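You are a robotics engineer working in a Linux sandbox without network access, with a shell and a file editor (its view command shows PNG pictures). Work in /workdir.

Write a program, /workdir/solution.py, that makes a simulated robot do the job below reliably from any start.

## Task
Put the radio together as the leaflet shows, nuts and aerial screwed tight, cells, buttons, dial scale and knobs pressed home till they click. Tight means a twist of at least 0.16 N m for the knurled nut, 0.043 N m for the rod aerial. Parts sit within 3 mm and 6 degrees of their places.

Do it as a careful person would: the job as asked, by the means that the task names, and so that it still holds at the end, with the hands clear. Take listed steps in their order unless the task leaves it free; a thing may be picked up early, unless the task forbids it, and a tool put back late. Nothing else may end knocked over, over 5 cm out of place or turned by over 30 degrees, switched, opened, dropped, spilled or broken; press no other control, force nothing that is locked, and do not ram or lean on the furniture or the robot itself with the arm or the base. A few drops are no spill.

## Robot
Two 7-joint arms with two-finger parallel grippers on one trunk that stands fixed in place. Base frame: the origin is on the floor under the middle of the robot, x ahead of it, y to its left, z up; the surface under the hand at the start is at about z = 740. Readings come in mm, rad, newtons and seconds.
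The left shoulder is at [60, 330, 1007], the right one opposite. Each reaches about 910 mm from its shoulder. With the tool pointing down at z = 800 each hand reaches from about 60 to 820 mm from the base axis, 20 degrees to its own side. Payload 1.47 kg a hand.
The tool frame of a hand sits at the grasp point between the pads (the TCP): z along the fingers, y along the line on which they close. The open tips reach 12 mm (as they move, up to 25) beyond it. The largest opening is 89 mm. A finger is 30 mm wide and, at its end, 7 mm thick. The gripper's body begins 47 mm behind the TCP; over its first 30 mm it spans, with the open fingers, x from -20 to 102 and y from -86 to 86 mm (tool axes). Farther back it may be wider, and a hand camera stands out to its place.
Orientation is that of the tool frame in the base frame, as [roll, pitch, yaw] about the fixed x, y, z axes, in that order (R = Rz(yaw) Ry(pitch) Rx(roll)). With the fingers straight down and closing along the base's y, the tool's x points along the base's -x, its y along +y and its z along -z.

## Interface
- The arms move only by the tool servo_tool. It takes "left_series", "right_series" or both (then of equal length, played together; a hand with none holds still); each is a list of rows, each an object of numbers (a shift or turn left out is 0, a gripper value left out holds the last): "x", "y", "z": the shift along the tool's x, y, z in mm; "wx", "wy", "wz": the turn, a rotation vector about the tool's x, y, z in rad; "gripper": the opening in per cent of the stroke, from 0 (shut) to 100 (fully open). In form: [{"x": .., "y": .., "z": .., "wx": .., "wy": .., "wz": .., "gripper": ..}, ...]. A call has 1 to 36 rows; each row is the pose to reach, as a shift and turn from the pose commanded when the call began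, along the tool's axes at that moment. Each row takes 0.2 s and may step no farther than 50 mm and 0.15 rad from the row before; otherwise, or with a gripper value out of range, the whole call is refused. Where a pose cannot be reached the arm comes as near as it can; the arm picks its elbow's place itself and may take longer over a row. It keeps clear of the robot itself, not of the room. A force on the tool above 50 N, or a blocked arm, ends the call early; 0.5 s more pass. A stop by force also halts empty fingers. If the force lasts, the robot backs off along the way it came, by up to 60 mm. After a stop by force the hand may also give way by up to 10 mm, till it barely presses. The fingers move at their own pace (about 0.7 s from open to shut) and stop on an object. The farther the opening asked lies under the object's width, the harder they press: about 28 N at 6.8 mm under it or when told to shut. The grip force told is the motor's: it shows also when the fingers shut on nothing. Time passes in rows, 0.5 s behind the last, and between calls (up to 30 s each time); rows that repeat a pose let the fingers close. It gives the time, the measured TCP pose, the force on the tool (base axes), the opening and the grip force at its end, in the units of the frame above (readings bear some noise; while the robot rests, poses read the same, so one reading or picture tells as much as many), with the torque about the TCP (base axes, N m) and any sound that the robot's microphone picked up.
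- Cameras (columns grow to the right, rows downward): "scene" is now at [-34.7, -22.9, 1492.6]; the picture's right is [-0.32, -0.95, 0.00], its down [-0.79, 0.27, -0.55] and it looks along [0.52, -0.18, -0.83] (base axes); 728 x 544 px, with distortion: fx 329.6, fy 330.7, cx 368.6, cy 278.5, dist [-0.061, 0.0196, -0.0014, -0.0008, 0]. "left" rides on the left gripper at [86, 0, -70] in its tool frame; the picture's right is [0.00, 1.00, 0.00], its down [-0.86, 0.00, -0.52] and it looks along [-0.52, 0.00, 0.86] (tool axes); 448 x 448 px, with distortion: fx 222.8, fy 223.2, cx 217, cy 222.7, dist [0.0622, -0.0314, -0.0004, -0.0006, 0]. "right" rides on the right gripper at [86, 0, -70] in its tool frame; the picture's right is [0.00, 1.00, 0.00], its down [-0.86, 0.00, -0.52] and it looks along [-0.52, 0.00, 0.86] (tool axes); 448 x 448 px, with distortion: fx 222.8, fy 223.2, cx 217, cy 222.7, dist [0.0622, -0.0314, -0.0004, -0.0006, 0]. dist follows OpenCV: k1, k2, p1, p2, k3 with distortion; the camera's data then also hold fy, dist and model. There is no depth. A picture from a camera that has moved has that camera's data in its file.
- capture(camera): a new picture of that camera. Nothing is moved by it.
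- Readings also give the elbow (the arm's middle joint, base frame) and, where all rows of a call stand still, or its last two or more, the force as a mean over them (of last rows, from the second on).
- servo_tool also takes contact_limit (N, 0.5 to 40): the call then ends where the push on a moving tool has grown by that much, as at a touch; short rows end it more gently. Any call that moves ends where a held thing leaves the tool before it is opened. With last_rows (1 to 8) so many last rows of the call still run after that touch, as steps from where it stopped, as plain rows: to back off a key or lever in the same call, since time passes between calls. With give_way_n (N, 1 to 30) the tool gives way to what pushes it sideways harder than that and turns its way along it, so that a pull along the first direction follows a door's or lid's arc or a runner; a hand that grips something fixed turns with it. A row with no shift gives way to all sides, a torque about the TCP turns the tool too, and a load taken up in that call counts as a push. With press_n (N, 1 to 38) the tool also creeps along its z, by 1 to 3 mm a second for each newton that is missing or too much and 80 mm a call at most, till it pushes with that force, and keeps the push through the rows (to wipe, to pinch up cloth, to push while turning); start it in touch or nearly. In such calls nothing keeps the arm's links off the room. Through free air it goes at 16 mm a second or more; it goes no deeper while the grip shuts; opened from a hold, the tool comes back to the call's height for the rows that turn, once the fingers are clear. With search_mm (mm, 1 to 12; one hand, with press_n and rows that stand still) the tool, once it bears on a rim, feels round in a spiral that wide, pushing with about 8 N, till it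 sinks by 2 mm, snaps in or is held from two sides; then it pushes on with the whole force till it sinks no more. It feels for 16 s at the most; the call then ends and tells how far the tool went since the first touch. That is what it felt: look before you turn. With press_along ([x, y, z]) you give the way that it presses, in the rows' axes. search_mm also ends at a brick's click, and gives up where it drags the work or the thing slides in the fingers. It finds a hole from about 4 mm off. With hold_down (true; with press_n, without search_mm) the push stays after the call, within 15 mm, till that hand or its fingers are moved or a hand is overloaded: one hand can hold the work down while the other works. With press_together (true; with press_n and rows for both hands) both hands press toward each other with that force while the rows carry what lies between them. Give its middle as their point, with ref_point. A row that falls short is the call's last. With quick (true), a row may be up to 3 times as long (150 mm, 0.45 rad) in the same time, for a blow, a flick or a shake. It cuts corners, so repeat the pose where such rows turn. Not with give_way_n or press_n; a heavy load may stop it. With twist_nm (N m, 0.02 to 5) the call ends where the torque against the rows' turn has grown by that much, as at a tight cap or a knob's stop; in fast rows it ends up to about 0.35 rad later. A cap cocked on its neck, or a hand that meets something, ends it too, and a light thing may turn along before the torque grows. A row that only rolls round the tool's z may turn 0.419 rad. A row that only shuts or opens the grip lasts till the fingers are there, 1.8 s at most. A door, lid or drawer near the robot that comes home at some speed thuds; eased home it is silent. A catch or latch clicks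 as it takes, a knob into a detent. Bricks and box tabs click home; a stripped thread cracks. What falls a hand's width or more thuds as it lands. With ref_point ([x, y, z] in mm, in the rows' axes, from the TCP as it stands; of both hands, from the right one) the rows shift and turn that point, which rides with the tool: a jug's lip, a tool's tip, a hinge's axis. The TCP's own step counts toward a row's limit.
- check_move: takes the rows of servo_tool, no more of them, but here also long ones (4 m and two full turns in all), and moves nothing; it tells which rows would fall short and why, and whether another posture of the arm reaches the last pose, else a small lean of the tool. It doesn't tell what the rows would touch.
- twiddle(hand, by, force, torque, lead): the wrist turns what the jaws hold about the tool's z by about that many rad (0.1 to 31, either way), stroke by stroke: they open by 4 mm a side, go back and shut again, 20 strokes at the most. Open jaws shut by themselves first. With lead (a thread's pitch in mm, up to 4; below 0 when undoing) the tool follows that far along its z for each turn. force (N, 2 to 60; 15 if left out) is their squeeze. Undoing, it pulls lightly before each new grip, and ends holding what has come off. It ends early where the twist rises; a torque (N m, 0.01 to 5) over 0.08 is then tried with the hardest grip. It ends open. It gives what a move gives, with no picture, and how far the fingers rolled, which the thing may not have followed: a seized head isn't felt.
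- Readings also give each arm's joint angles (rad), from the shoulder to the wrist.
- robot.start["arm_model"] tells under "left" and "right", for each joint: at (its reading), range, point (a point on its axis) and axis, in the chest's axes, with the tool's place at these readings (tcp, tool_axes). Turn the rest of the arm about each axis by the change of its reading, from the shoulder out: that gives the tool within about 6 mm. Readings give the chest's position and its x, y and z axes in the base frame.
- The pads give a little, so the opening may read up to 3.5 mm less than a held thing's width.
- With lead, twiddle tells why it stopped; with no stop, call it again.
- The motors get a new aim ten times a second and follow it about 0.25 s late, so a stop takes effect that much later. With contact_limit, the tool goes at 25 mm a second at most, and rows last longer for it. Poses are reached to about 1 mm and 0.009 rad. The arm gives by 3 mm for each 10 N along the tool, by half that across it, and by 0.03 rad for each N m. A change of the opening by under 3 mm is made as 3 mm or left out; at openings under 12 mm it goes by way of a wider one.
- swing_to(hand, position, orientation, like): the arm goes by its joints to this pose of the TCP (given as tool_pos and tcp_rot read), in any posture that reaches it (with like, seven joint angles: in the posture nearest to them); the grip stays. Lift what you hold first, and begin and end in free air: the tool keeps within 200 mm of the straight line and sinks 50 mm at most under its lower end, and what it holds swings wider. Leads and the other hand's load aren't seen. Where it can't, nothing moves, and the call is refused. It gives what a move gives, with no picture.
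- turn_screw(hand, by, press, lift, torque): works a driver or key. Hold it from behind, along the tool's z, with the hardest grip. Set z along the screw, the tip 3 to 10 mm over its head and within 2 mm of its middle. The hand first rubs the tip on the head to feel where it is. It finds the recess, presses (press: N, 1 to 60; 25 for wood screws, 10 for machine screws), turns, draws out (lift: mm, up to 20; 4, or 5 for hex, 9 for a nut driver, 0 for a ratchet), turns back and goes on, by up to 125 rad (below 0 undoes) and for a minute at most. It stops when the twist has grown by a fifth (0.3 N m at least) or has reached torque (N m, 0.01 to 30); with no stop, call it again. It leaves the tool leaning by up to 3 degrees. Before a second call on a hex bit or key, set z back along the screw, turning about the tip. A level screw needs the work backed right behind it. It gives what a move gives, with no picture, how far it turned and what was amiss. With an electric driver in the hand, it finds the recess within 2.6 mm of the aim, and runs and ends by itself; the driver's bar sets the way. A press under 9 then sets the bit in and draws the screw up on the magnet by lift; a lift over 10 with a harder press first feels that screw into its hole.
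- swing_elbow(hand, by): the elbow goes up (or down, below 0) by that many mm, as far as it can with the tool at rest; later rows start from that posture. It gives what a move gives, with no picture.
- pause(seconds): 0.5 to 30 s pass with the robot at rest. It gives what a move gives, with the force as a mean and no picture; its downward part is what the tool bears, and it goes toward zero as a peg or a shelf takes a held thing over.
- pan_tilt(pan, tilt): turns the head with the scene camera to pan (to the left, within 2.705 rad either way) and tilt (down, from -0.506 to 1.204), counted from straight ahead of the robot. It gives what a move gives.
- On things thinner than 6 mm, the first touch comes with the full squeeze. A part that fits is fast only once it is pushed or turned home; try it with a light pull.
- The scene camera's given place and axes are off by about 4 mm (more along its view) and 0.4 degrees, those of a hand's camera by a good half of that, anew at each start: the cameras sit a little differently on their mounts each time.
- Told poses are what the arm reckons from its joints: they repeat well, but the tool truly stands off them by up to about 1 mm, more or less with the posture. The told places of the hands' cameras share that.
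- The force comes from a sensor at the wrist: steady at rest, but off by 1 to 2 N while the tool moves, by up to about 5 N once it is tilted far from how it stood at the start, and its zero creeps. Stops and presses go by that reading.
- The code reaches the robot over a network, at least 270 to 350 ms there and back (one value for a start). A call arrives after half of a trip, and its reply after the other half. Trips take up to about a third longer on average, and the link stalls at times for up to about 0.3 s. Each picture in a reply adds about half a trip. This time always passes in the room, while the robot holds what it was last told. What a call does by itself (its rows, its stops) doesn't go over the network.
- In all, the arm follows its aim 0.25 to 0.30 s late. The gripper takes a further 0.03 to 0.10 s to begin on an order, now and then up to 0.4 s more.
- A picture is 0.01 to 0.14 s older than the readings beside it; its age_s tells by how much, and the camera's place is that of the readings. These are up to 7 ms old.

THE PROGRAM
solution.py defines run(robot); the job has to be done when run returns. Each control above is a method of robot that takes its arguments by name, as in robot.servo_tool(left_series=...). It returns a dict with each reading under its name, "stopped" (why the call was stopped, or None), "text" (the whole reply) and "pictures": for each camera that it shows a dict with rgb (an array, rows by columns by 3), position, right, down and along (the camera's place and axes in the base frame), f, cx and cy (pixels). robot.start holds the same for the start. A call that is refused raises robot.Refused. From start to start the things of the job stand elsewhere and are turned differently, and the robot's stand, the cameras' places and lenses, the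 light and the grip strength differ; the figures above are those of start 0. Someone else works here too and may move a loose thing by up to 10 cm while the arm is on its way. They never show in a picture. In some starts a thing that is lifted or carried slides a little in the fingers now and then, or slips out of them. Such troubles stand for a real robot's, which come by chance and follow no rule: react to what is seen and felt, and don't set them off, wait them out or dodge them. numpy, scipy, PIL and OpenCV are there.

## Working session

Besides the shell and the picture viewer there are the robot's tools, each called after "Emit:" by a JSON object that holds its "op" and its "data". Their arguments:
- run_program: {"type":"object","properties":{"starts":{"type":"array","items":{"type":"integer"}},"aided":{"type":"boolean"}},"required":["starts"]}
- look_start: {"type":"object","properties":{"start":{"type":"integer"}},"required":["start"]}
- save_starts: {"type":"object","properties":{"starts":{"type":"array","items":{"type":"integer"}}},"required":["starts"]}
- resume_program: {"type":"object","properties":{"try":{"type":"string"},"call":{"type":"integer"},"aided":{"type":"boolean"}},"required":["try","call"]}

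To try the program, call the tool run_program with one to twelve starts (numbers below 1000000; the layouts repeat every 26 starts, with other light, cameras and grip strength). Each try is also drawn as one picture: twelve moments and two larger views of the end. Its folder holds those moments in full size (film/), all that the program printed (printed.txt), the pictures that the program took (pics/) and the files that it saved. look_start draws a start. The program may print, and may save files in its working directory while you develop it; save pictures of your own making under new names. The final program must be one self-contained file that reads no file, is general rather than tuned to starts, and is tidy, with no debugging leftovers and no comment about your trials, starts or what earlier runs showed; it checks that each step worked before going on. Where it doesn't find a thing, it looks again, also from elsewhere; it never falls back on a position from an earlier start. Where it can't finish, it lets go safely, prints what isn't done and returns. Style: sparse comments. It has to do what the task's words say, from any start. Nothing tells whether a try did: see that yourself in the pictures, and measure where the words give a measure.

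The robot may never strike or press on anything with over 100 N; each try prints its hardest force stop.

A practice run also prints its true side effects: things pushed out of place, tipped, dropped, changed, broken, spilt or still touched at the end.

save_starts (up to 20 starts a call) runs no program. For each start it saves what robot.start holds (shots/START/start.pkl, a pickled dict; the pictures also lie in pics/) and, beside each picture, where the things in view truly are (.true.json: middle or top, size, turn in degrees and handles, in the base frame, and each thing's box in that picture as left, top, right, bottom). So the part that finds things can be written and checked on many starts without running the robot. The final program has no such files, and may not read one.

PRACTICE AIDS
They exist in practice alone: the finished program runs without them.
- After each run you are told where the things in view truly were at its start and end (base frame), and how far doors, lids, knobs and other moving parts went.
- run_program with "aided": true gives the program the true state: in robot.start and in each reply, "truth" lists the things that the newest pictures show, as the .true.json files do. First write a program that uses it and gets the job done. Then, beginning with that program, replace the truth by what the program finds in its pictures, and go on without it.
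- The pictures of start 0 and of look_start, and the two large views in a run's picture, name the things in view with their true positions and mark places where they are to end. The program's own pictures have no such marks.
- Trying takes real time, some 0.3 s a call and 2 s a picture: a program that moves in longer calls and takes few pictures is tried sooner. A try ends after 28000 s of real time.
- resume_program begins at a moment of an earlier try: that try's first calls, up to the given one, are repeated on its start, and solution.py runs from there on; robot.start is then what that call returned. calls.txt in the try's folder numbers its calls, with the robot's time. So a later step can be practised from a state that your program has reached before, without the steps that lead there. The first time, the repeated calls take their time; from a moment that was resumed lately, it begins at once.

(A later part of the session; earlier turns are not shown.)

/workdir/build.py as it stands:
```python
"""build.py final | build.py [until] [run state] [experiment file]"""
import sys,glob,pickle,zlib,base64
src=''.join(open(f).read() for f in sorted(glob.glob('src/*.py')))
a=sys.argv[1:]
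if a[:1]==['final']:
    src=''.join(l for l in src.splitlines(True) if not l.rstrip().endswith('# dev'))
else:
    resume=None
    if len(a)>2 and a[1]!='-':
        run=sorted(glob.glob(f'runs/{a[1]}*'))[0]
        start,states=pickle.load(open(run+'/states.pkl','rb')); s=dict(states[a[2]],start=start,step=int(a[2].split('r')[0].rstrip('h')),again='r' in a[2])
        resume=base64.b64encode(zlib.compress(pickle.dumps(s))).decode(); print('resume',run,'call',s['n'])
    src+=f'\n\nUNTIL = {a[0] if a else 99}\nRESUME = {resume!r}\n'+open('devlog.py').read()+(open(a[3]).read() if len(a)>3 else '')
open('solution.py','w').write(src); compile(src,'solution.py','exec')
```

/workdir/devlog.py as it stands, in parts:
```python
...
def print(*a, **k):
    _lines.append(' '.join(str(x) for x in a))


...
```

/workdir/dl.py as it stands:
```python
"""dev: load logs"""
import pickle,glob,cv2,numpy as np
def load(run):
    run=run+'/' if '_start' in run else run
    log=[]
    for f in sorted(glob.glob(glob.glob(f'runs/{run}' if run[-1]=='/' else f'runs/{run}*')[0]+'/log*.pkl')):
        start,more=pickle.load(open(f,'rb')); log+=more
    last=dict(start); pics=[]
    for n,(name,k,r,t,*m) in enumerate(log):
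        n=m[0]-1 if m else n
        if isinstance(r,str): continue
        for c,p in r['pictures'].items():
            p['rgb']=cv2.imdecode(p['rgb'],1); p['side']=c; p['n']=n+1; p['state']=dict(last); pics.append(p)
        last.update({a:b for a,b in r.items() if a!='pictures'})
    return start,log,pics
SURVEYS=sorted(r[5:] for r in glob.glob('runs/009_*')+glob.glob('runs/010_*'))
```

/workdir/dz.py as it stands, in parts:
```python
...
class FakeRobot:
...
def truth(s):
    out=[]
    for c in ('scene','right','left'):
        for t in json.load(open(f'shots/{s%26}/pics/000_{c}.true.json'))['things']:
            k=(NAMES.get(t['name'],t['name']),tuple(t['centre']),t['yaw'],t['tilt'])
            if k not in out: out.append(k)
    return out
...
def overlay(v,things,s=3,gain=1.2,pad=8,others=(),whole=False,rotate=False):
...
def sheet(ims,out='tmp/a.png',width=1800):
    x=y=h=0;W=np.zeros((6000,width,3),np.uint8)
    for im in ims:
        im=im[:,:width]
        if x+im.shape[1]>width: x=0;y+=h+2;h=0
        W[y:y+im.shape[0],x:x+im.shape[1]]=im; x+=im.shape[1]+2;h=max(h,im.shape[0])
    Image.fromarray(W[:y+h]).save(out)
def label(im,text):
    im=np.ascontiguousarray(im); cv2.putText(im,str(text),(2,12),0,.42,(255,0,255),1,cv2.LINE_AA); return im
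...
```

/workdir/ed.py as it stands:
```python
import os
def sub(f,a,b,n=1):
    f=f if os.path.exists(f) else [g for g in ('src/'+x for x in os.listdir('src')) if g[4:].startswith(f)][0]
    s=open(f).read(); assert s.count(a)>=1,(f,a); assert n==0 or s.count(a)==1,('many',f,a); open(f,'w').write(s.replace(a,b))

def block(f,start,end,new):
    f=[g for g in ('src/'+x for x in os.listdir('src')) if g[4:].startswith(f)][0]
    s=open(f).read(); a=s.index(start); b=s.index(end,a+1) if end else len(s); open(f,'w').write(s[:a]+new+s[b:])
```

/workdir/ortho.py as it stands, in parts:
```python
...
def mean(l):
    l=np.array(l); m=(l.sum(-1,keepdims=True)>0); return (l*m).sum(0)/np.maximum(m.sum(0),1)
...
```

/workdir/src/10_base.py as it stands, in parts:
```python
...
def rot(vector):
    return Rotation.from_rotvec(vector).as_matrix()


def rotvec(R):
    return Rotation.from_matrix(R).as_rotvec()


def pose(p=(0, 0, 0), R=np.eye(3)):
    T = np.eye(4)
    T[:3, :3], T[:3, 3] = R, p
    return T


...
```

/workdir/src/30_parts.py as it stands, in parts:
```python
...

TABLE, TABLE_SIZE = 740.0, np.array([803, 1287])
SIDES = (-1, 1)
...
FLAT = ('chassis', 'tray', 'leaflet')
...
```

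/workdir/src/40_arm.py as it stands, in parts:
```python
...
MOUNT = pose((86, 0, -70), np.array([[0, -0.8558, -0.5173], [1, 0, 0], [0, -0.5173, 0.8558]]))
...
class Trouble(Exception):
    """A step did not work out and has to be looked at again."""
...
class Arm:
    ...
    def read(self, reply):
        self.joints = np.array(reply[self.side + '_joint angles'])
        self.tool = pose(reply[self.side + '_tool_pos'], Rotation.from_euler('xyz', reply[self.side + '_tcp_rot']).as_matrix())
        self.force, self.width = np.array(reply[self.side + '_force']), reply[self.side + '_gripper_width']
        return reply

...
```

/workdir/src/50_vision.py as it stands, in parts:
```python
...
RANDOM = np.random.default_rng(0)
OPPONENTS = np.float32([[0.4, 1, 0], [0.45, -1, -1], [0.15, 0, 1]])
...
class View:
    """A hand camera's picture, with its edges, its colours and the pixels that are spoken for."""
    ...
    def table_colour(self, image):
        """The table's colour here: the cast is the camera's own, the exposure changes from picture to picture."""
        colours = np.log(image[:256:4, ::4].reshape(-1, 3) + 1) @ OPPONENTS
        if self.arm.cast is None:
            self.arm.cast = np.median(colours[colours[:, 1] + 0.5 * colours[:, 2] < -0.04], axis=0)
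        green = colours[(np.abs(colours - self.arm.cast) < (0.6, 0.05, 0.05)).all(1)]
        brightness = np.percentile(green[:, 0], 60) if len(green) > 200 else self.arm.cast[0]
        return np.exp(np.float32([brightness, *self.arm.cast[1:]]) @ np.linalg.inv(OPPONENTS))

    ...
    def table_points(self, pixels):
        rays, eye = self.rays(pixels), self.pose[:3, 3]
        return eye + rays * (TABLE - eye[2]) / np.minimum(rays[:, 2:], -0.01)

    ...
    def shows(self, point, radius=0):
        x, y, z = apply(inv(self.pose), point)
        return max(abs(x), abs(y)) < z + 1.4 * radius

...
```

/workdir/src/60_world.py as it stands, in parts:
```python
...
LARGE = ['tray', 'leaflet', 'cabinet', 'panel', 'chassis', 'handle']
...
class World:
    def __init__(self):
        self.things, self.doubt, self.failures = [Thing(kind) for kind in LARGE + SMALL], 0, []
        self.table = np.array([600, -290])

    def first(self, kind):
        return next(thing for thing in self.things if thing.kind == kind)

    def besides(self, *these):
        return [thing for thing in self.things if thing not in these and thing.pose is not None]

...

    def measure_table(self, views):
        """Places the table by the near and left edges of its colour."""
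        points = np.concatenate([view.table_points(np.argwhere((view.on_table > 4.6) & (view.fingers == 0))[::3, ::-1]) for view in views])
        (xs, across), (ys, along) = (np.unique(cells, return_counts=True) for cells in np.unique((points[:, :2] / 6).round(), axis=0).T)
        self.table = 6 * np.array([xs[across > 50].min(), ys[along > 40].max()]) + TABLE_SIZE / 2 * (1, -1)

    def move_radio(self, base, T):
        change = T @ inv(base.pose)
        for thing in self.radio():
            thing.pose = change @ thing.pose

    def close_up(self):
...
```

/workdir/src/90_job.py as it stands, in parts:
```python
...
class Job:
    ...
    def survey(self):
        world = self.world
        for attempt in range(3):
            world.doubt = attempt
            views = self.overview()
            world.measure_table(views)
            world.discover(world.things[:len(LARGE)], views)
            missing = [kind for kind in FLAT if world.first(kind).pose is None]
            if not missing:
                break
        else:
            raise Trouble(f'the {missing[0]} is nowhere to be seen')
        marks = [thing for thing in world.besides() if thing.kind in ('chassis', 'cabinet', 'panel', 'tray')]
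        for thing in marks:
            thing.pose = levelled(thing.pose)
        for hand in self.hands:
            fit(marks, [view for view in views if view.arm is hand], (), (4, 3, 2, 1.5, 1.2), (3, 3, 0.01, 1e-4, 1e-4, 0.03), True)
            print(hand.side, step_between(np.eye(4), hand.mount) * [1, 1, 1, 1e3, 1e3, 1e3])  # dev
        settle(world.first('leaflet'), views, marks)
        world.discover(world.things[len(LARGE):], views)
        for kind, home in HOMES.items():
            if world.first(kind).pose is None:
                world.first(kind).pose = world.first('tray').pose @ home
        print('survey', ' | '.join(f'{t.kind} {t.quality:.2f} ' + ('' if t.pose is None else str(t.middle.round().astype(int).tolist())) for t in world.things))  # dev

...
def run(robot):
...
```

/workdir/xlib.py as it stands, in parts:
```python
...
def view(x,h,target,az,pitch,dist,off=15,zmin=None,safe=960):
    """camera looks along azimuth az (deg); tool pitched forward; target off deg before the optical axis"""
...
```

```bash
cd /workdir && cat > rp.py <<'E'
"""replay from a run's pics/ folder"""
from dz import *
import os
def pictures(run):
    out=[]
    for f in sorted(glob.glob(f'runs/{run}/pics/*.png'),key=lambda f:int(os.path.basename(f).split('_')[0])):
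        n,side=os.path.basename(f)[:-4].split('_')
        if int(n): out.append((int(n),side,f))
    return out
def view_from(job,item,width=88.8):
    n,side,f=item; p=json.load(open(f[:-3]+'json')); p['rgb']=np.array(Image.open(f).convert('RGB')); h=getattr(job,side)
    told=pose(p['position'],rot(rotvec(np.transpose([p[k] for k in ('right','down','along')]))))
    h.tool,h.width=told@inv(MOUNT),width
    v=View(h,p); v.n=n; return v
def new_job(run):
    s=int(run.split('start')[1]); start=pickle.load(open(f'shots/{s%26}/start.pkl','rb'))
    return Job(FakeRobot(start))
def surveyed(run,seed=0):
    import dz
    dz.RANDOM=np.random.default_rng(seed)
    job=new_job(run); P=pictures(run); k=next(i for i,p in enumerate(P) if p[1]=='left'); k=next(i for i in range(k,len(P)+1) if i==len(P) or P[i][1]=='right')
    def overview():
        dz.RANDOM.uniform(-1,1,3); dz.RANDOM.uniform(-1,1,3)
        job.views=[view_from(job,p) for p in P[:k]]; return job.views
    job.overview=overview; job.survey(); return job
if __name__=='__main__':
    job=surveyed(sys.argv[1],int(sys.argv[2]) if len(sys.argv)>2 else 0); print(job.world.table)
    sheet([label(overlay(v,[t for t in job.world.besides() if v.shows(t.middle,t.shape.radius)],1,whole=True,gain=1),v.n) for v in job.views])
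E
time python3 rp.py 037_start52
```

```text
right [ 0.75  3.55 -4.11  0.41 -0.27  0.24]
left [-2.82  4.58  5.71 12.97 10.31  5.49]
survey tray 0.53 [570, -28, 760] | leaflet 0.00 [279, -176, 871] | cabinet 0.00  | panel 0.71 [489, -552, 750] | chassis 0.55 [552, -284, 797] | handle 0.00  | cell 0.70 [375, 96, 752] | cell 0.58 [620, 111, 766] | cell 0.00  | rod 0.75 [535, 63, 759] | speaker 0.00  | amplifier 0.28 [187, -536, 762] | tuner 0.00 [652, -89, 778] | dial scale 0.70 [534, -42, 763] | nut 0.00  | nut 0.00  | red button 0.57 [602, -68, 760] | blue button 0.69 [461, -214, 746] | yellow button 0.00  | tuning knob 0.55 [494, 174, 748] | volume knob 0.41 [458, -289, 748] | transformer 0.19 [593, -237, 765] | aerial 0.20 [622, -553, 757]
[ 233.5 -283.5]
real	0m53.318s
user	1m10.385s
sys	0m0.786s
```

View /workdir/tmp/a.png

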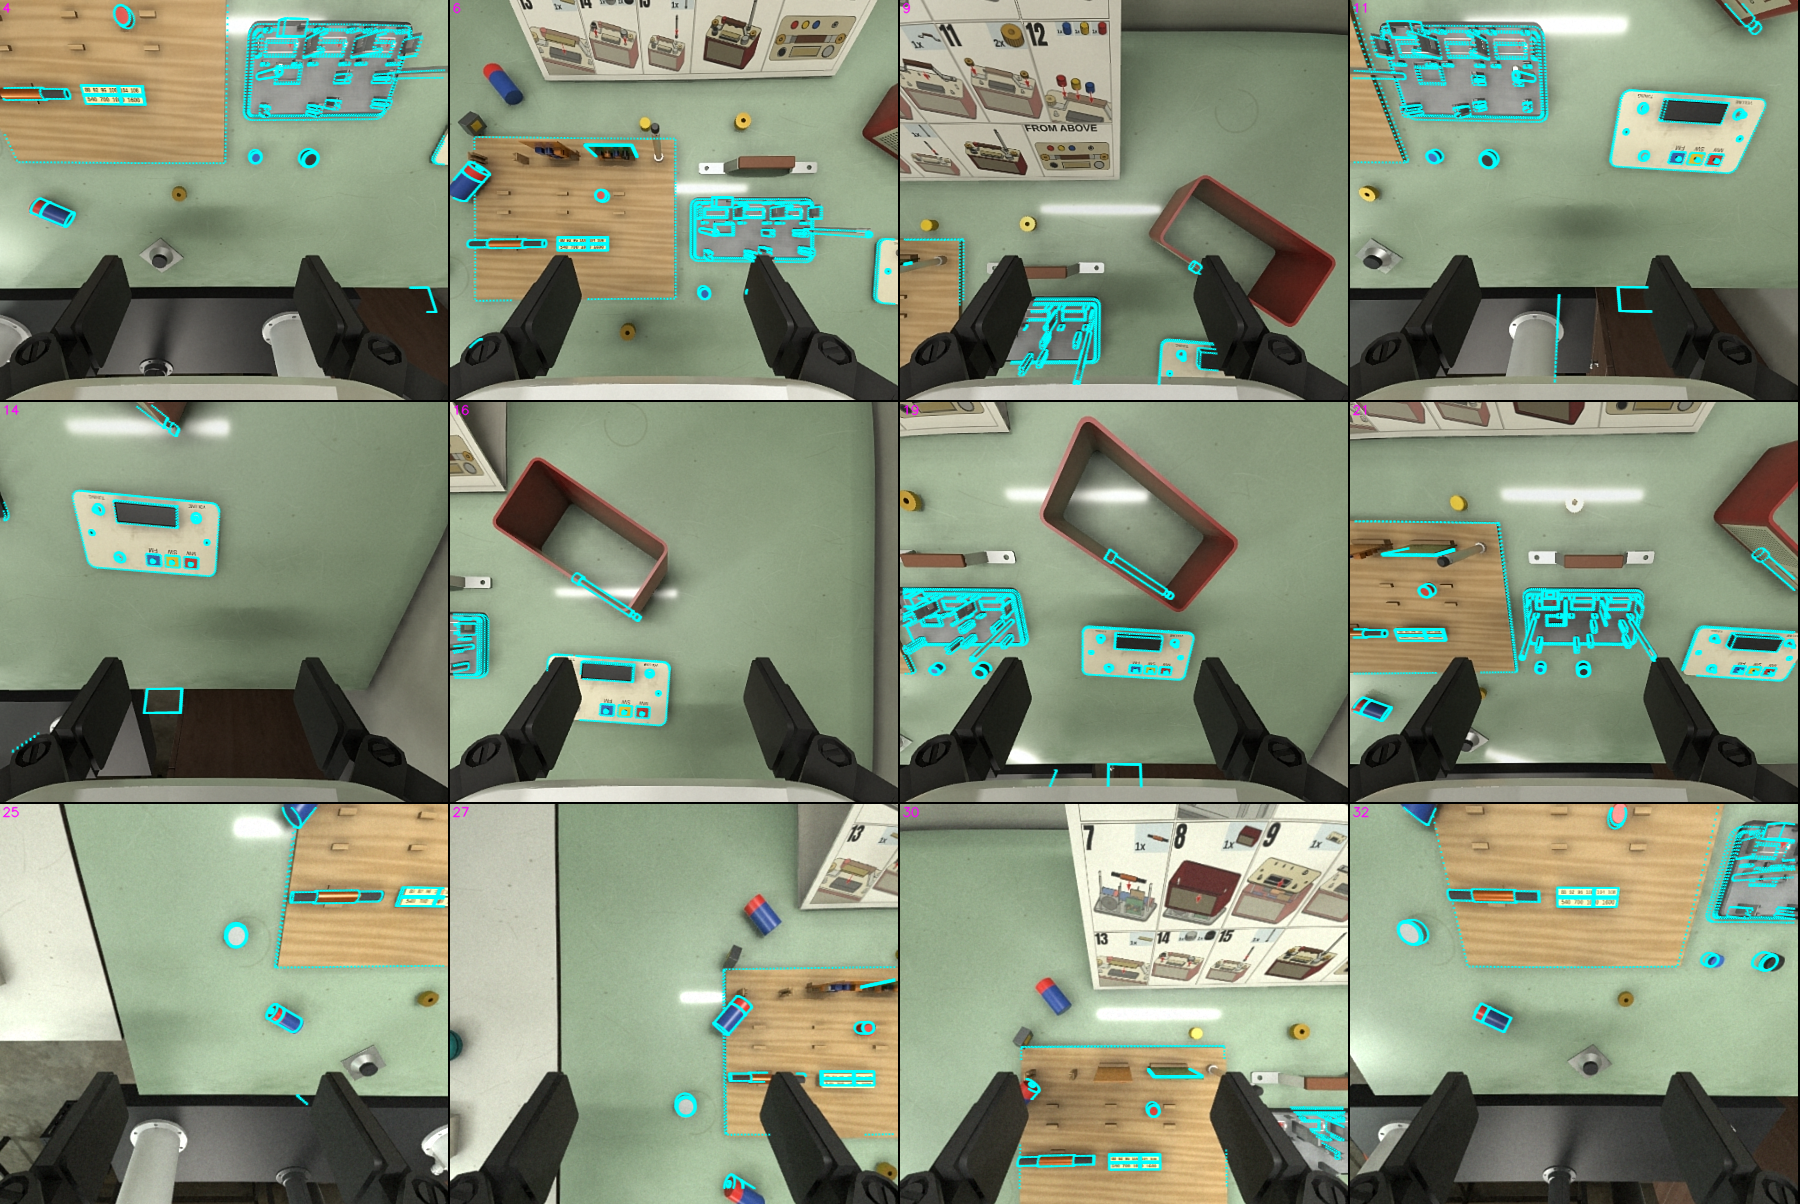

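```bash
cd /workdir && cat > tb.py <<'E'
from rp import *
def old(self, views):
    points = np.concatenate([view.table_points(np.argwhere((view.on_table > 4.6) & (view.fingers == 0))[::3, ::-1]) for view in views])
    (xs, across), (ys, along) = (np.unique(cells, return_counts=True) for cells in np.unique((points[:, :2] / 6).round(), axis=0).T)
    return 6 * np.array([xs[across > 50].min(), ys[along > 40].max()]) + TABLE_SIZE / 2 * (1, -1)
def new(self, views, thr=4.6, bias=0.35):
    points = np.concatenate([view.table_points(np.argwhere(view.fingers == 0)[:, ::-1]) for view in views])
    votes = np.concatenate([view.on_table[view.fingers == 0] > thr for view in views]) - bias
    xs, ys = np.arange(-100, 1400, 6), np.arange(-1400, 1000, 6)
    total, count = (np.histogram2d(*points[:, :2].T, (xs, ys), weights=weights)[0] for weights in (votes, None))
    share=total / np.maximum(count, 1)
    merit = cv2.blur(share, (TABLE_SIZE[::-1] // 6 + 1).tolist(), borderType=cv2.BORDER_CONSTANT)
    i, j = np.unravel_index(merit.argmax(), merit.shape)
    return np.array([xs[i], ys[j]+3]),share
seen=set(); ims=[]
for run in sorted(map(os.path.basename,glob.glob('runs/*')),reverse=True):
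    s=int(run.split('start')[1]); P=pictures(run)
    if s in seen or len(P)<12 or [p[1] for p in P[:12]]!=['right']*8+['left']*4: continue
    seen.add(s); job=new_job(run); V=[view_from(job,p) for p in P[:12]]
    amp=[c for k,c,*_ in truth(s) if k=='amplifier']; true=np.array(amp[0][:2])+(-48,-278) if amp else np.zeros(2)
    t,share=new(job.world,V)
    print(run,true.round(),'old',(old(job.world,V)-true).round(),'new',(t-true).round(),(new(job.world,V,2,0.4)[0]-true).round(),'casts',job.right.cast,job.left.cast,flush=True)
    if len(ims)<16: ims.append(label(np.dstack([np.clip((share+.35)*255,0,255).astype(np.uint8)[::-1,::-1]]*3),s))
sheet(ims)
E
time python3 tb.py
```

```text
037_start65 [ 656. -341.] old [-8.  4.] new [-12.   0.] [-12.   0.] casts [ 4.87 -0.08 -0.19] [ 4.92 -0.11 -0.17]
037_start60 [ 606. -291.] old [-6.  2.] new [-10.  -2.] [-10.  -8.] casts [ 5.13 -0.04 -0.22] [ 5.03 -0.06 -0.2 ]
037_start59 [ 606. -291.] old [-6.  2.] new [-10.  -2.] [-10.  -2.] casts [ 4.96 -0.14 -0.12] [ 5.   -0.15 -0.1 ]
037_start58 [ 606. -291.] old [-12.   8.] new [-10.  -2.] [-10.  -2.] casts [ 4.92 -0.09 -0.13] [ 4.87 -0.13 -0.08]
037_start57 [ 606. -291.] old [-6.  2.] new [-10.  -2.] [-10.  -2.] casts [ 4.98 -0.09 -0.18] [ 4.85 -0.02 -0.23]
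037_start56 [ 606. -291.] old [-6.  8.] new [-10.  -8.] [-10.  -8.] casts [ 4.73 -0.11 -0.13] [ 4.86 -0.07 -0.17]
037_start55 [ 606. -391.] old [-12.   6.] new [-16.   2.] [-16.   2.] casts [ 4.98 -0.07 -0.2 ] [ 4.9  -0.05 -0.2 ]
037_start54 [ 606. -341.] old [-12.   4.] new [-10.   0.] [-10.   0.] casts [ 5.34 -0.08 -0.17] [ 5.16 -0.1  -0.17]
037_start52 [ 606. -291.] old [-372.    8.] new [-10.   4.] [-10.   4.] casts [ 5.05 -0.11 -0.19] [ 5.2  -0.12 -0.18]
036_start53 [ 606. -391.] old [-12.   6.] new [-10.   2.] [-10.   2.] casts [ 4.95 -0.06 -0.16] [ 5.1  -0.11 -0.17]
036_start50 [ 606. -341.] old [-12.   4.] new [-10.   0.] [-10.   0.] casts [ 5.2  -0.12 -0.19] [ 5.18 -0.11 -0.17]
036_start49 [ 656. -291.] old [-14.   2.] new [-6. -2.] [-6. -2.] casts [ 4.82 -0.05 -0.23] [ 4.89 -0.08 -0.25]
036_start48 [ 606. -291.] old [-6.  2.] new [-10.  -8.] [-10.  -8.] casts [ 4.89 -0.09 -0.24] [ 4.91 -0.11 -0.18]
036_start42 [ 656. -341.] old [-14.   4.] new [-12.   0.] [-12.   0.] casts [ 5.05 -0.03 -0.25] [ 4.96 -0.02 -0.3 ]
036_start38 [ 647. -336.] old [ 0. -2.] new [3. 1.] [3. 1.] casts [ 4.93 -0.12 -0.17] [ 4.97 -0.11 -0.18]
036_start37 [ 651. -298.] old [-4.  8.] new [-1.  5.] [-1. -1.] casts [ 4.95 -0.05 -0.2 ] [ 5.01 -0.11 -0.17]
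036_start36 [ 606. -291.] old [-6.  2.] new [-10.  -2.] [-10.  -2.] casts [ 5.26 -0.07 -0.17] [ 5.19 -0.11 -0.16]
036_start35 [ 606. -291.] old [-12.   2.] new [-10.  -2.] [-10.  -2.] casts [ 5.18 -0.12 -0.12] [ 5.03 -0.15 -0.1 ]
034_start9 [ 606. -291.] old [-12.   2.] new [-10.  -2.] [-10.  -2.] casts [ 5.13 -0.09 -0.18] [ 4.93 -0.13 -0.15]
034_start7 [ 606. -291.] old [-6.  2.] new [-10.  -2.] [-10.  -2.] casts [ 5.09 -0.07 -0.17] [ 4.9  -0.07 -0.18]
034_start11 [ 651. -298.] old [-4.  8.] new [-7.  5.] [-7.  5.] casts [ 5.19 -0.1  -0.15] [ 5.   -0.02 -0.2 ]
034_start10 [ 606. -291.] old [-18.   2.] new [-16.  -8.] [-16.  -8.] casts [ 4.79 -0.1  -0.15] [ 4.57 -0.15 -0.12]
033_start34 [ 606. -291.] old [-12.   2.] new [-10.  -2.] [-10.  -2.] casts [ 5.01 -0.09 -0.19] [ 5.01 -0.09 -0.17]
033_start33 [ 606. -291.] old [-12.   2.] new [-10.  -8.] [-10.  -8.] casts [ 5.02 -0.1  -0.13] [ 5.01 -0.09 -0.13]
033_start32 [ 606. -291.] old [-6.  2.] new [-10.  -2.] [-10.  -2.] casts [ 5.08 -0.11 -0.17] [ 5.13 -0.13 -0.15]
033_start31 [ 606. -291.] old [-12.   2.] new [-10.  -2.] [-10.  -2.] casts [ 5.08 -0.06 -0.13] [ 5.16 -0.   -0.13]
033_start30 [ 606. -291.] old [-6.  2.] new [-10.  -8.] [-10.  -8.] casts [ 4.9  -0.11 -0.13] [ 5.01 -0.1  -0.16]
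033_start29 [ 606. -391.] old [-6. -0.] new [-10.   2.] [-10.   2.] casts [ 4.99 -0.11 -0.18] [ 4.83 -0.13 -0.16]
033_start28 [ 606. -341.] old [-6.  4.] new [-10.   0.] [-10.   0.] casts [ 5.1  -0.04 -0.23] [ 4.93 -0.03 -0.23]
033_start27 [ 606. -391.] old [-6. -0.] new [-10.   2.] [-10.   2.] casts [ 4.92 -0.11 -0.18] [ 4.96 -0.13 -0.15]
033_start26 [ 606. -291.] old [-12.   2.] new [-16.  -8.] [-16.  -8.] casts [ 4.94 -0.08 -0.2 ] [ 4.97 -0.13 -0.16]
029_start51 [ 606. -291.] old [-18.   2.] new [-16.  -8.] [-16.  -8.] casts [ 4.9  -0.1  -0.15] [ 4.9  -0.12 -0.17]
029_start47 [ 606. -291.] old [-12.   2.] new [-10.  -2.] [-10.  -2.] casts [ 5.09 -0.06 -0.24] [ 5.09 -0.07 -0.23]
029_start46 [ 606. -291.] old [-12.   2.] new [-10.  -8.] [-10.  -8.] casts [ 4.97 -0.15 -0.11] [ 5.03 -0.12 -0.14]
029_start45 [ 606. -291.] old [-12.   2.] new [-10.  -2.] [-16.  -2.] casts [ 4.82 -0.12 -0.17] [ 4.87 -0.14 -0.14]
029_start44 [ 656. -291.] old [-8. -4.] new [-6. -8.] [-6. -8.] casts [ 4.95 -0.1  -0.19] [ 4.99 -0.12 -0.18]
029_start43 [ 614. -301.] old [-20.  12.] new [-18.   8.] [-18.   8.] casts [ 5.08 -0.12 -0.17] [ 5.16 -0.08 -0.2 ]
029_start41 [ 606. -341.] old [-18.   4.] new [-16.   0.] [-16.   0.] casts [ 5.07 -0.08 -0.18] [ 4.83 -0.1  -0.19]
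029_start40 [ 606. -291.] old [-12.   2.] new [-10. -14.] [-10. -14.] casts [ 5.03 -0.1  -0.17] [ 5.13 -0.09 -0.15]
029_start39 [ 656. -341.] old [-8.  4.] new [-6.  0.] [-6.  0.] casts [ 5.   -0.08 -0.16] [ 5.04 -0.1  -0.15]
028_start24 [ 606. -341.] old [-6.  4.] new [-10.   0.] [-10.   0.] casts [ 5.01 -0.09 -0.17] [ 4.98 -0.08 -0.19]
028_start23 [ 656. -291.] old [-8.  2.] new [-6. -8.] [-12. -14.] casts [ 4.92 -0.09 -0.15] [ 5.   -0.08 -0.18]
028_start22 [ 606. -291.] old [-12.   2.] new [-10.  -2.] [-10.  -2.] casts [ 5.02 -0.11 -0.17] [ 4.94 -0.1  -0.18]
028_start21 [ 606. -291.] old [-6.  2.] new [-10.  -2.] [-10.  -2.] casts [ 4.84 -0.04 -0.26] [ 4.92 -0.05 -0.28]
028_start19 [ 606. -291.] old [-12.   2.] new [-10.  -8.] [-10.  -8.] casts [ 4.94 -0.09 -0.23] [ 4.97 -0.08 -0.21]
028_start17 [ 614. -301.] old [-14.  18.] new [-18.   8.] [-18.   8.] casts [ 4.76 -0.12 -0.13] [ 4.86 -0.13 -0.14]
028_start16 [ 656. -341.] old [-14.   4.] new [-12.   0.] [-12.   0.] casts [ 4.83 -0.11 -0.21] [ 4.92 -0.12 -0.2 ]
028_start15 [ 606. -341.] old [-12.  -2.] new [-16.   0.] [-16.   0.] casts [ 4.88 -0.11 -0.13] [ 5.   -0.15 -0.11]
028_start14 [ 606. -291.] old [-6.  8.] new [-10.  -2.] [-10.  -8.] casts [ 5.09 -0.09 -0.19] [ 4.85 -0.16 -0.15]
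028_start13 [ 656. -341.] old [-8.  4.] new [-6.  0.] [-6.  0.] casts [ 5.02 -0.09 -0.15] [ 4.93 -0.08 -0.17]
real	1m7.927s
user	1m34.435s
sys	0m3.006s
```

View /workdir/tmp/a.png

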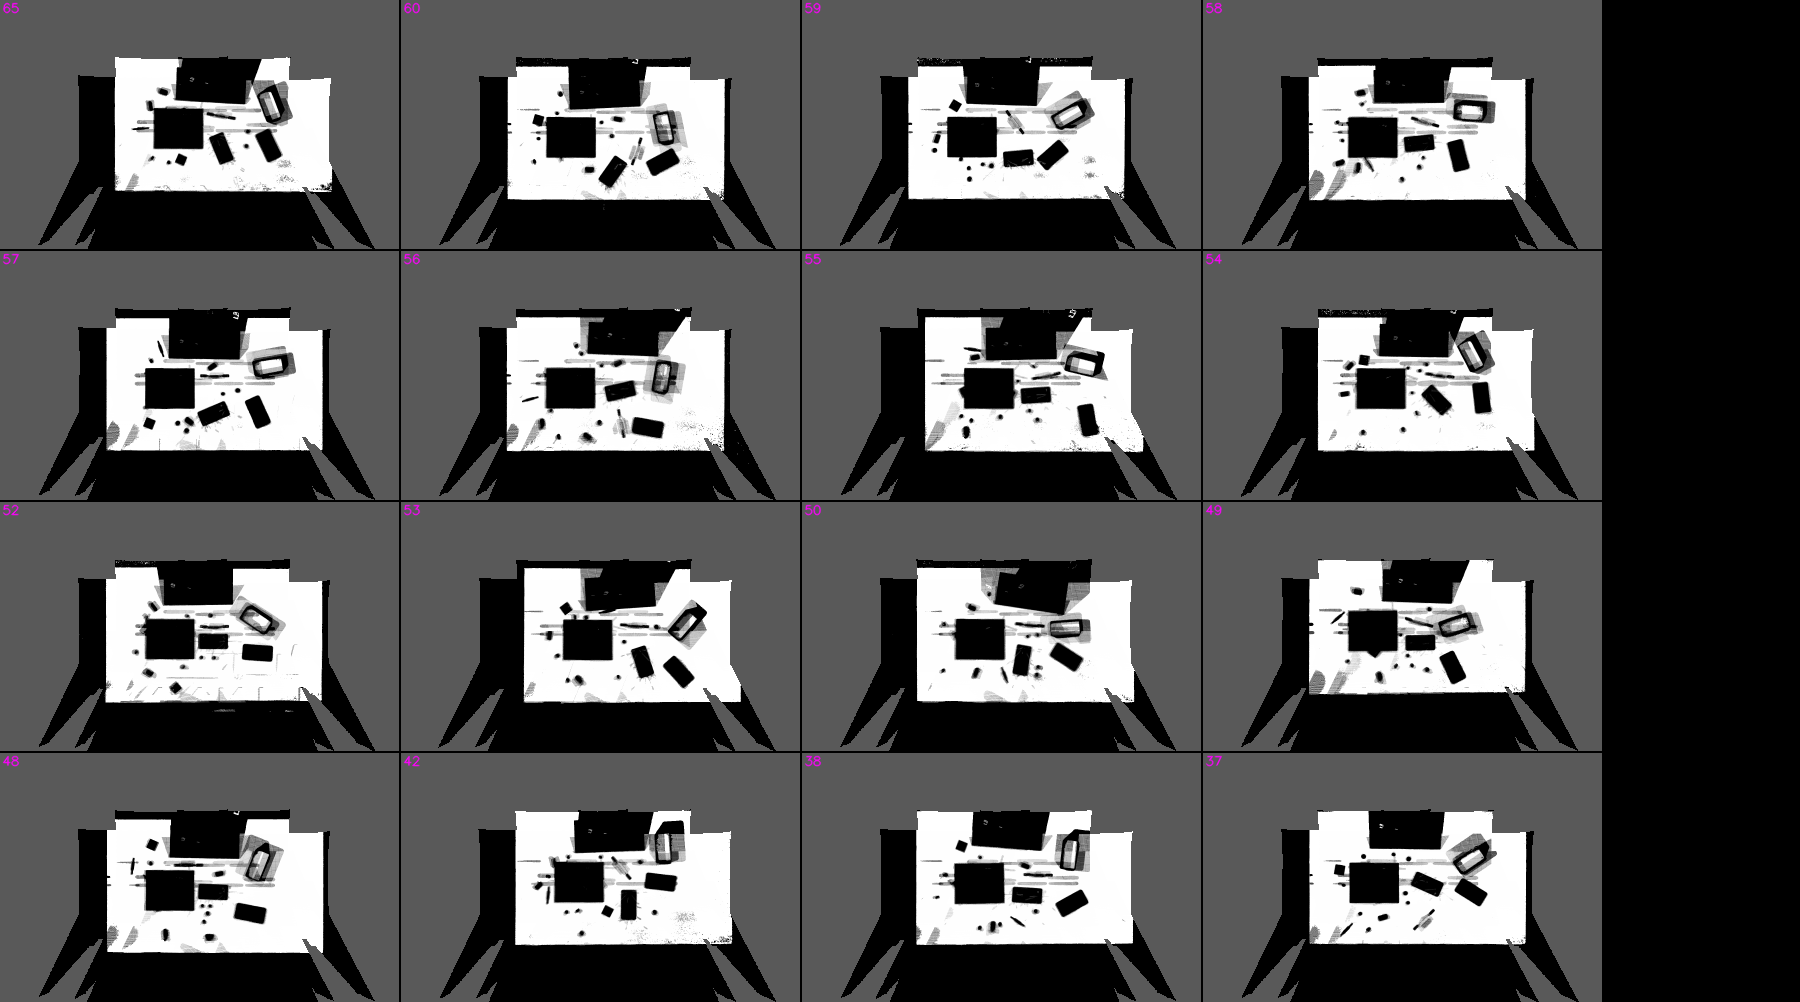

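```bash
cd /workdir && python3 - <<'E'
from ed import *
block('60',"    def measure_table","    def move_radio",'''    def measure_table(self, views):
        """Places the table's outline where it takes in the most of the table's colour and the least else."""
        points = np.concatenate([view.table_points(np.argwhere(view.fingers == 0)[::2, ::-1])[:, :2] for view in views])
        votes = np.concatenate([view.on_table[view.fingers == 0][::2] > 4.6 for view in views]) - 0.35
        xs, ys = np.arange(-100, 1400, 6), np.arange(-1400, 1000, 6)
        total, count = (np.histogram2d(*points.T, (xs, ys), weights=weights)[0] for weights in (votes, None))
        merit = cv2.blur(total / np.maximum(count, 1), (TABLE_SIZE[::-1] // 6).tolist(), borderType=cv2.BORDER_CONSTANT)
        i, j = np.unravel_index(merit.argmax(), merit.shape)
        self.table = np.array([xs[i], ys[j]])

''')
sub('30',"np.array([803, 1287])","np.array([804, 1296])")
sub('60',"self.table = np.array([600, -290])","self.table = np.array([600, -290])  # its middle, roughly, till it is measured")
sub('90',"""            missing = [kind for kind in FLAT if world.first(kind).pose is None]
            if not missing:
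                break
        else:
            raise Trouble(f'the {missing[0]} is nowhere to be seen')
""","""            if len(world.besides()) == len(LARGE):
                break
        for kind in FLAT:
            if world.first(kind).pose is None:
                raise Trouble(f'the {kind} is nowhere to be seen')
""")
s=open('tb.py').read()
s=s.replace("(new(job.world,V,2,0.4)[0]-true).round(),'casts',job.right.cast,job.left.cast","(job.world.measure_table(V) or job.world.table-true).round()")
open('tb.py','w').write(s)
E
python3 tb.py | sed 's/.*new//' | sed 's/\[[^]]*\]//' | sort | uniq -c; python3 rp.py 037_start52
```

```text
      1   [ -6. -11.]
      1   [ 3. -2.]
      1   [-1.  2.]
     10   [-10.   1.]
      3   [-10.  -1.]
      4   [-10.  -3.]
     13   [-10.  -5.]
      1   [-10. -11.]
      1   [-12.   3.]
      2   [-12.  -3.]
      1   [-16.  -1.]
      2   [-16.  -3.]
      3   [-16.  -5.]
      1   [-18.   5.]
      1   [-18.  11.]
      1   [-6.  1.]
      1   [-6.  3.]
      1   [-6. -3.]
      1   [-6. -5.]
      1   [-7.  2.]
right [ 0.48  3.28 -4.22 -0.28 -0.21  0.54]
left [-2.89  4.49  5.66 13.63  9.87  5.37]
survey tray 0.58 [570, -27, 760] | leaflet 0.00 [871, -193, 872] | cabinet 0.63 [682, -543, 784] | panel 0.71 [489, -551, 750] | chassis 0.55 [553, -284, 797] | handle 0.52 [647, -294, 758] | cell 0.75 [758, 71, 752] | cell 0.71 [375, 96, 752] | cell 0.56 [620, 112, 760] | rod 0.75 [535, 64, 759] | speaker 0.66 [281, -60, 755] | amplifier 0.37 [653, -13, 783] | tuner 0.35 [653, -89, 781] | dial scale 0.70 [535, -42, 763] | nut 0.54 [407, -103, 747] | nut 0.53 [710, -269, 747] | red button 0.54 [602, -67, 759] | blue button 0.68 [461, -214, 746] | yellow button 0.67 [708, -129, 746] | tuning knob 0.56 [494, 175, 748] | volume knob 0.40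 [458, -289, 748] | transformer 0.59 [700, 110, 758] | aerial 0.53 [658, -148, 802]
[ 596 -290]
```

```bash
cd /workdir && cat > ct.py <<'E'
from rp import *
seen=set(); rows=[]
for run in sorted(map(os.path.basename,glob.glob('runs/*')),reverse=True):
    s=int(run.split('start')[1]); P=pictures(run)
    if s in seen or len(P)<12 or [p[1] for p in P[:12]]!=['right']*8+['left']*4: continue
    seen.add(s)
    for p in (P[0],P[8]):
        image=cv2.GaussianBlur(np.array(Image.open(p[2]).convert('RGB')).astype(np.float32),(0,0),0.6)
        c=np.log(image[:256:4, ::4].reshape(-1, 3) + 1) @ OPPONENTS; w=c[:,1]+0.5*c[:,2]
        a=np.median(c[w<-0.04],axis=0); b=np.median(c[w<np.percentile(w,12)+0.09],axis=0)
        share=(np.abs(c-b)<(0.6,.05,.05)).all(1).mean()
        rows.append((s,p[1]=='left',a[1]+.5*a[2],*(b-a),share))
rows=np.array(rows); np.set_printoptions(precision=3)
print(rows[np.argsort(-rows[:,2])[:6]]); print(np.abs(rows[:,3:6]).max(0), np.sort(rows[:,6])[:8])
E
python3 ct.py
```

```text
[[31.     1.    -0.07   0.003  0.001  0.001  0.502]
 [31.     0.    -0.119  0.    -0.    -0.     0.538]
 [11.     1.    -0.121  0.     0.     0.     0.552]
 [57.     1.    -0.138 -0.001 -0.    -0.     0.496]
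 [28.     1.    -0.141 -0.    -0.    -0.     0.471]
 [53.     0.    -0.141  0.    -0.    -0.     0.535]]
[0.047 0.02  0.025] [0.419 0.428 0.436 0.438 0.439 0.439 0.442 0.442]
```

```bash
cd /workdir && sed -i 's/np.percentile(w,12)+0.09/np.percentile(w,20)+0.1/' ct.py && echo "print(rows[np.argsort(-np.abs(rows[:,4]))[:4]])" >> ct.py && python3 ct.py
```

```text
[[31.     1.    -0.07   0.004  0.001  0.001  0.502]
 [31.     0.    -0.119  0.001  0.     0.     0.538]
 [11.     1.    -0.121  0.     0.     0.     0.552]
 [57.     1.    -0.138 -0.    -0.    -0.     0.496]
 [28.     1.    -0.141  0.    -0.    -0.     0.471]
 [53.     0.    -0.141  0.    -0.    -0.     0.535]]
[0.047 0.02  0.025] [0.42  0.429 0.436 0.438 0.439 0.439 0.442 0.443]
[[27.     1.    -0.207 -0.047 -0.02  -0.025  0.439]
 [15.     1.    -0.21  -0.017 -0.011 -0.009  0.458]
 [29.     1.    -0.208 -0.022 -0.011 -0.012  0.436]
 [14.     1.    -0.234 -0.017 -0.01  -0.008  0.5  ]]
```

```bash
cd /workdir && python3 - <<'E'
from ed import *
sub('50',"""            self.arm.cast = np.median(colours[colours[:, 1] + 0.5 * colours[:, 2] < -0.04], axis=0)
""","""            purple = colours[:, 1] + 0.5 * colours[:, 2]
            self.arm.cast = np.median(colours[purple < np.percentile(purple, 20) + 0.1], axis=0)
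""")
E
python3 rp.py 037_start52 1 && python3 build.py && cp -r src tmp/src_038
```

```text
right [ 0.46  3.27 -4.23 -0.27 -0.22  0.56]
left [-2.89  4.42  5.62 14.13  9.82  5.36]
survey tray 0.59 [570, -27, 760] | leaflet 0.00 [871, -193, 872] | cabinet 0.63 [682, -543, 784] | panel 0.71 [489, -551, 750] | chassis 0.55 [553, -284, 797] | handle 0.53 [647, -294, 758] | cell 0.75 [758, 71, 752] | cell 0.71 [375, 96, 752] | cell 0.57 [620, 112, 760] | rod 0.76 [535, 64, 759] | speaker 0.66 [281, -60, 755] | amplifier 0.38 [653, -13, 783] | tuner 0.35 [653, -89, 781] | dial scale 0.70 [535, -41, 763] | nut 0.54 [407, -103, 747] | nut 0.53 [710, -269, 747] | red button 0.58 [602, -67, 760] | blue button 0.67 [461, -214, 746] | yellow button 0.68 [708, -129, 746] | tuning knob 0.56 [494, 175, 748] | volume knob 0.40 [458, -289, 748] | transformer 0.60 [700, 110, 758] | aerial 0.54 [658, -148, 802]
[ 596 -290]
```

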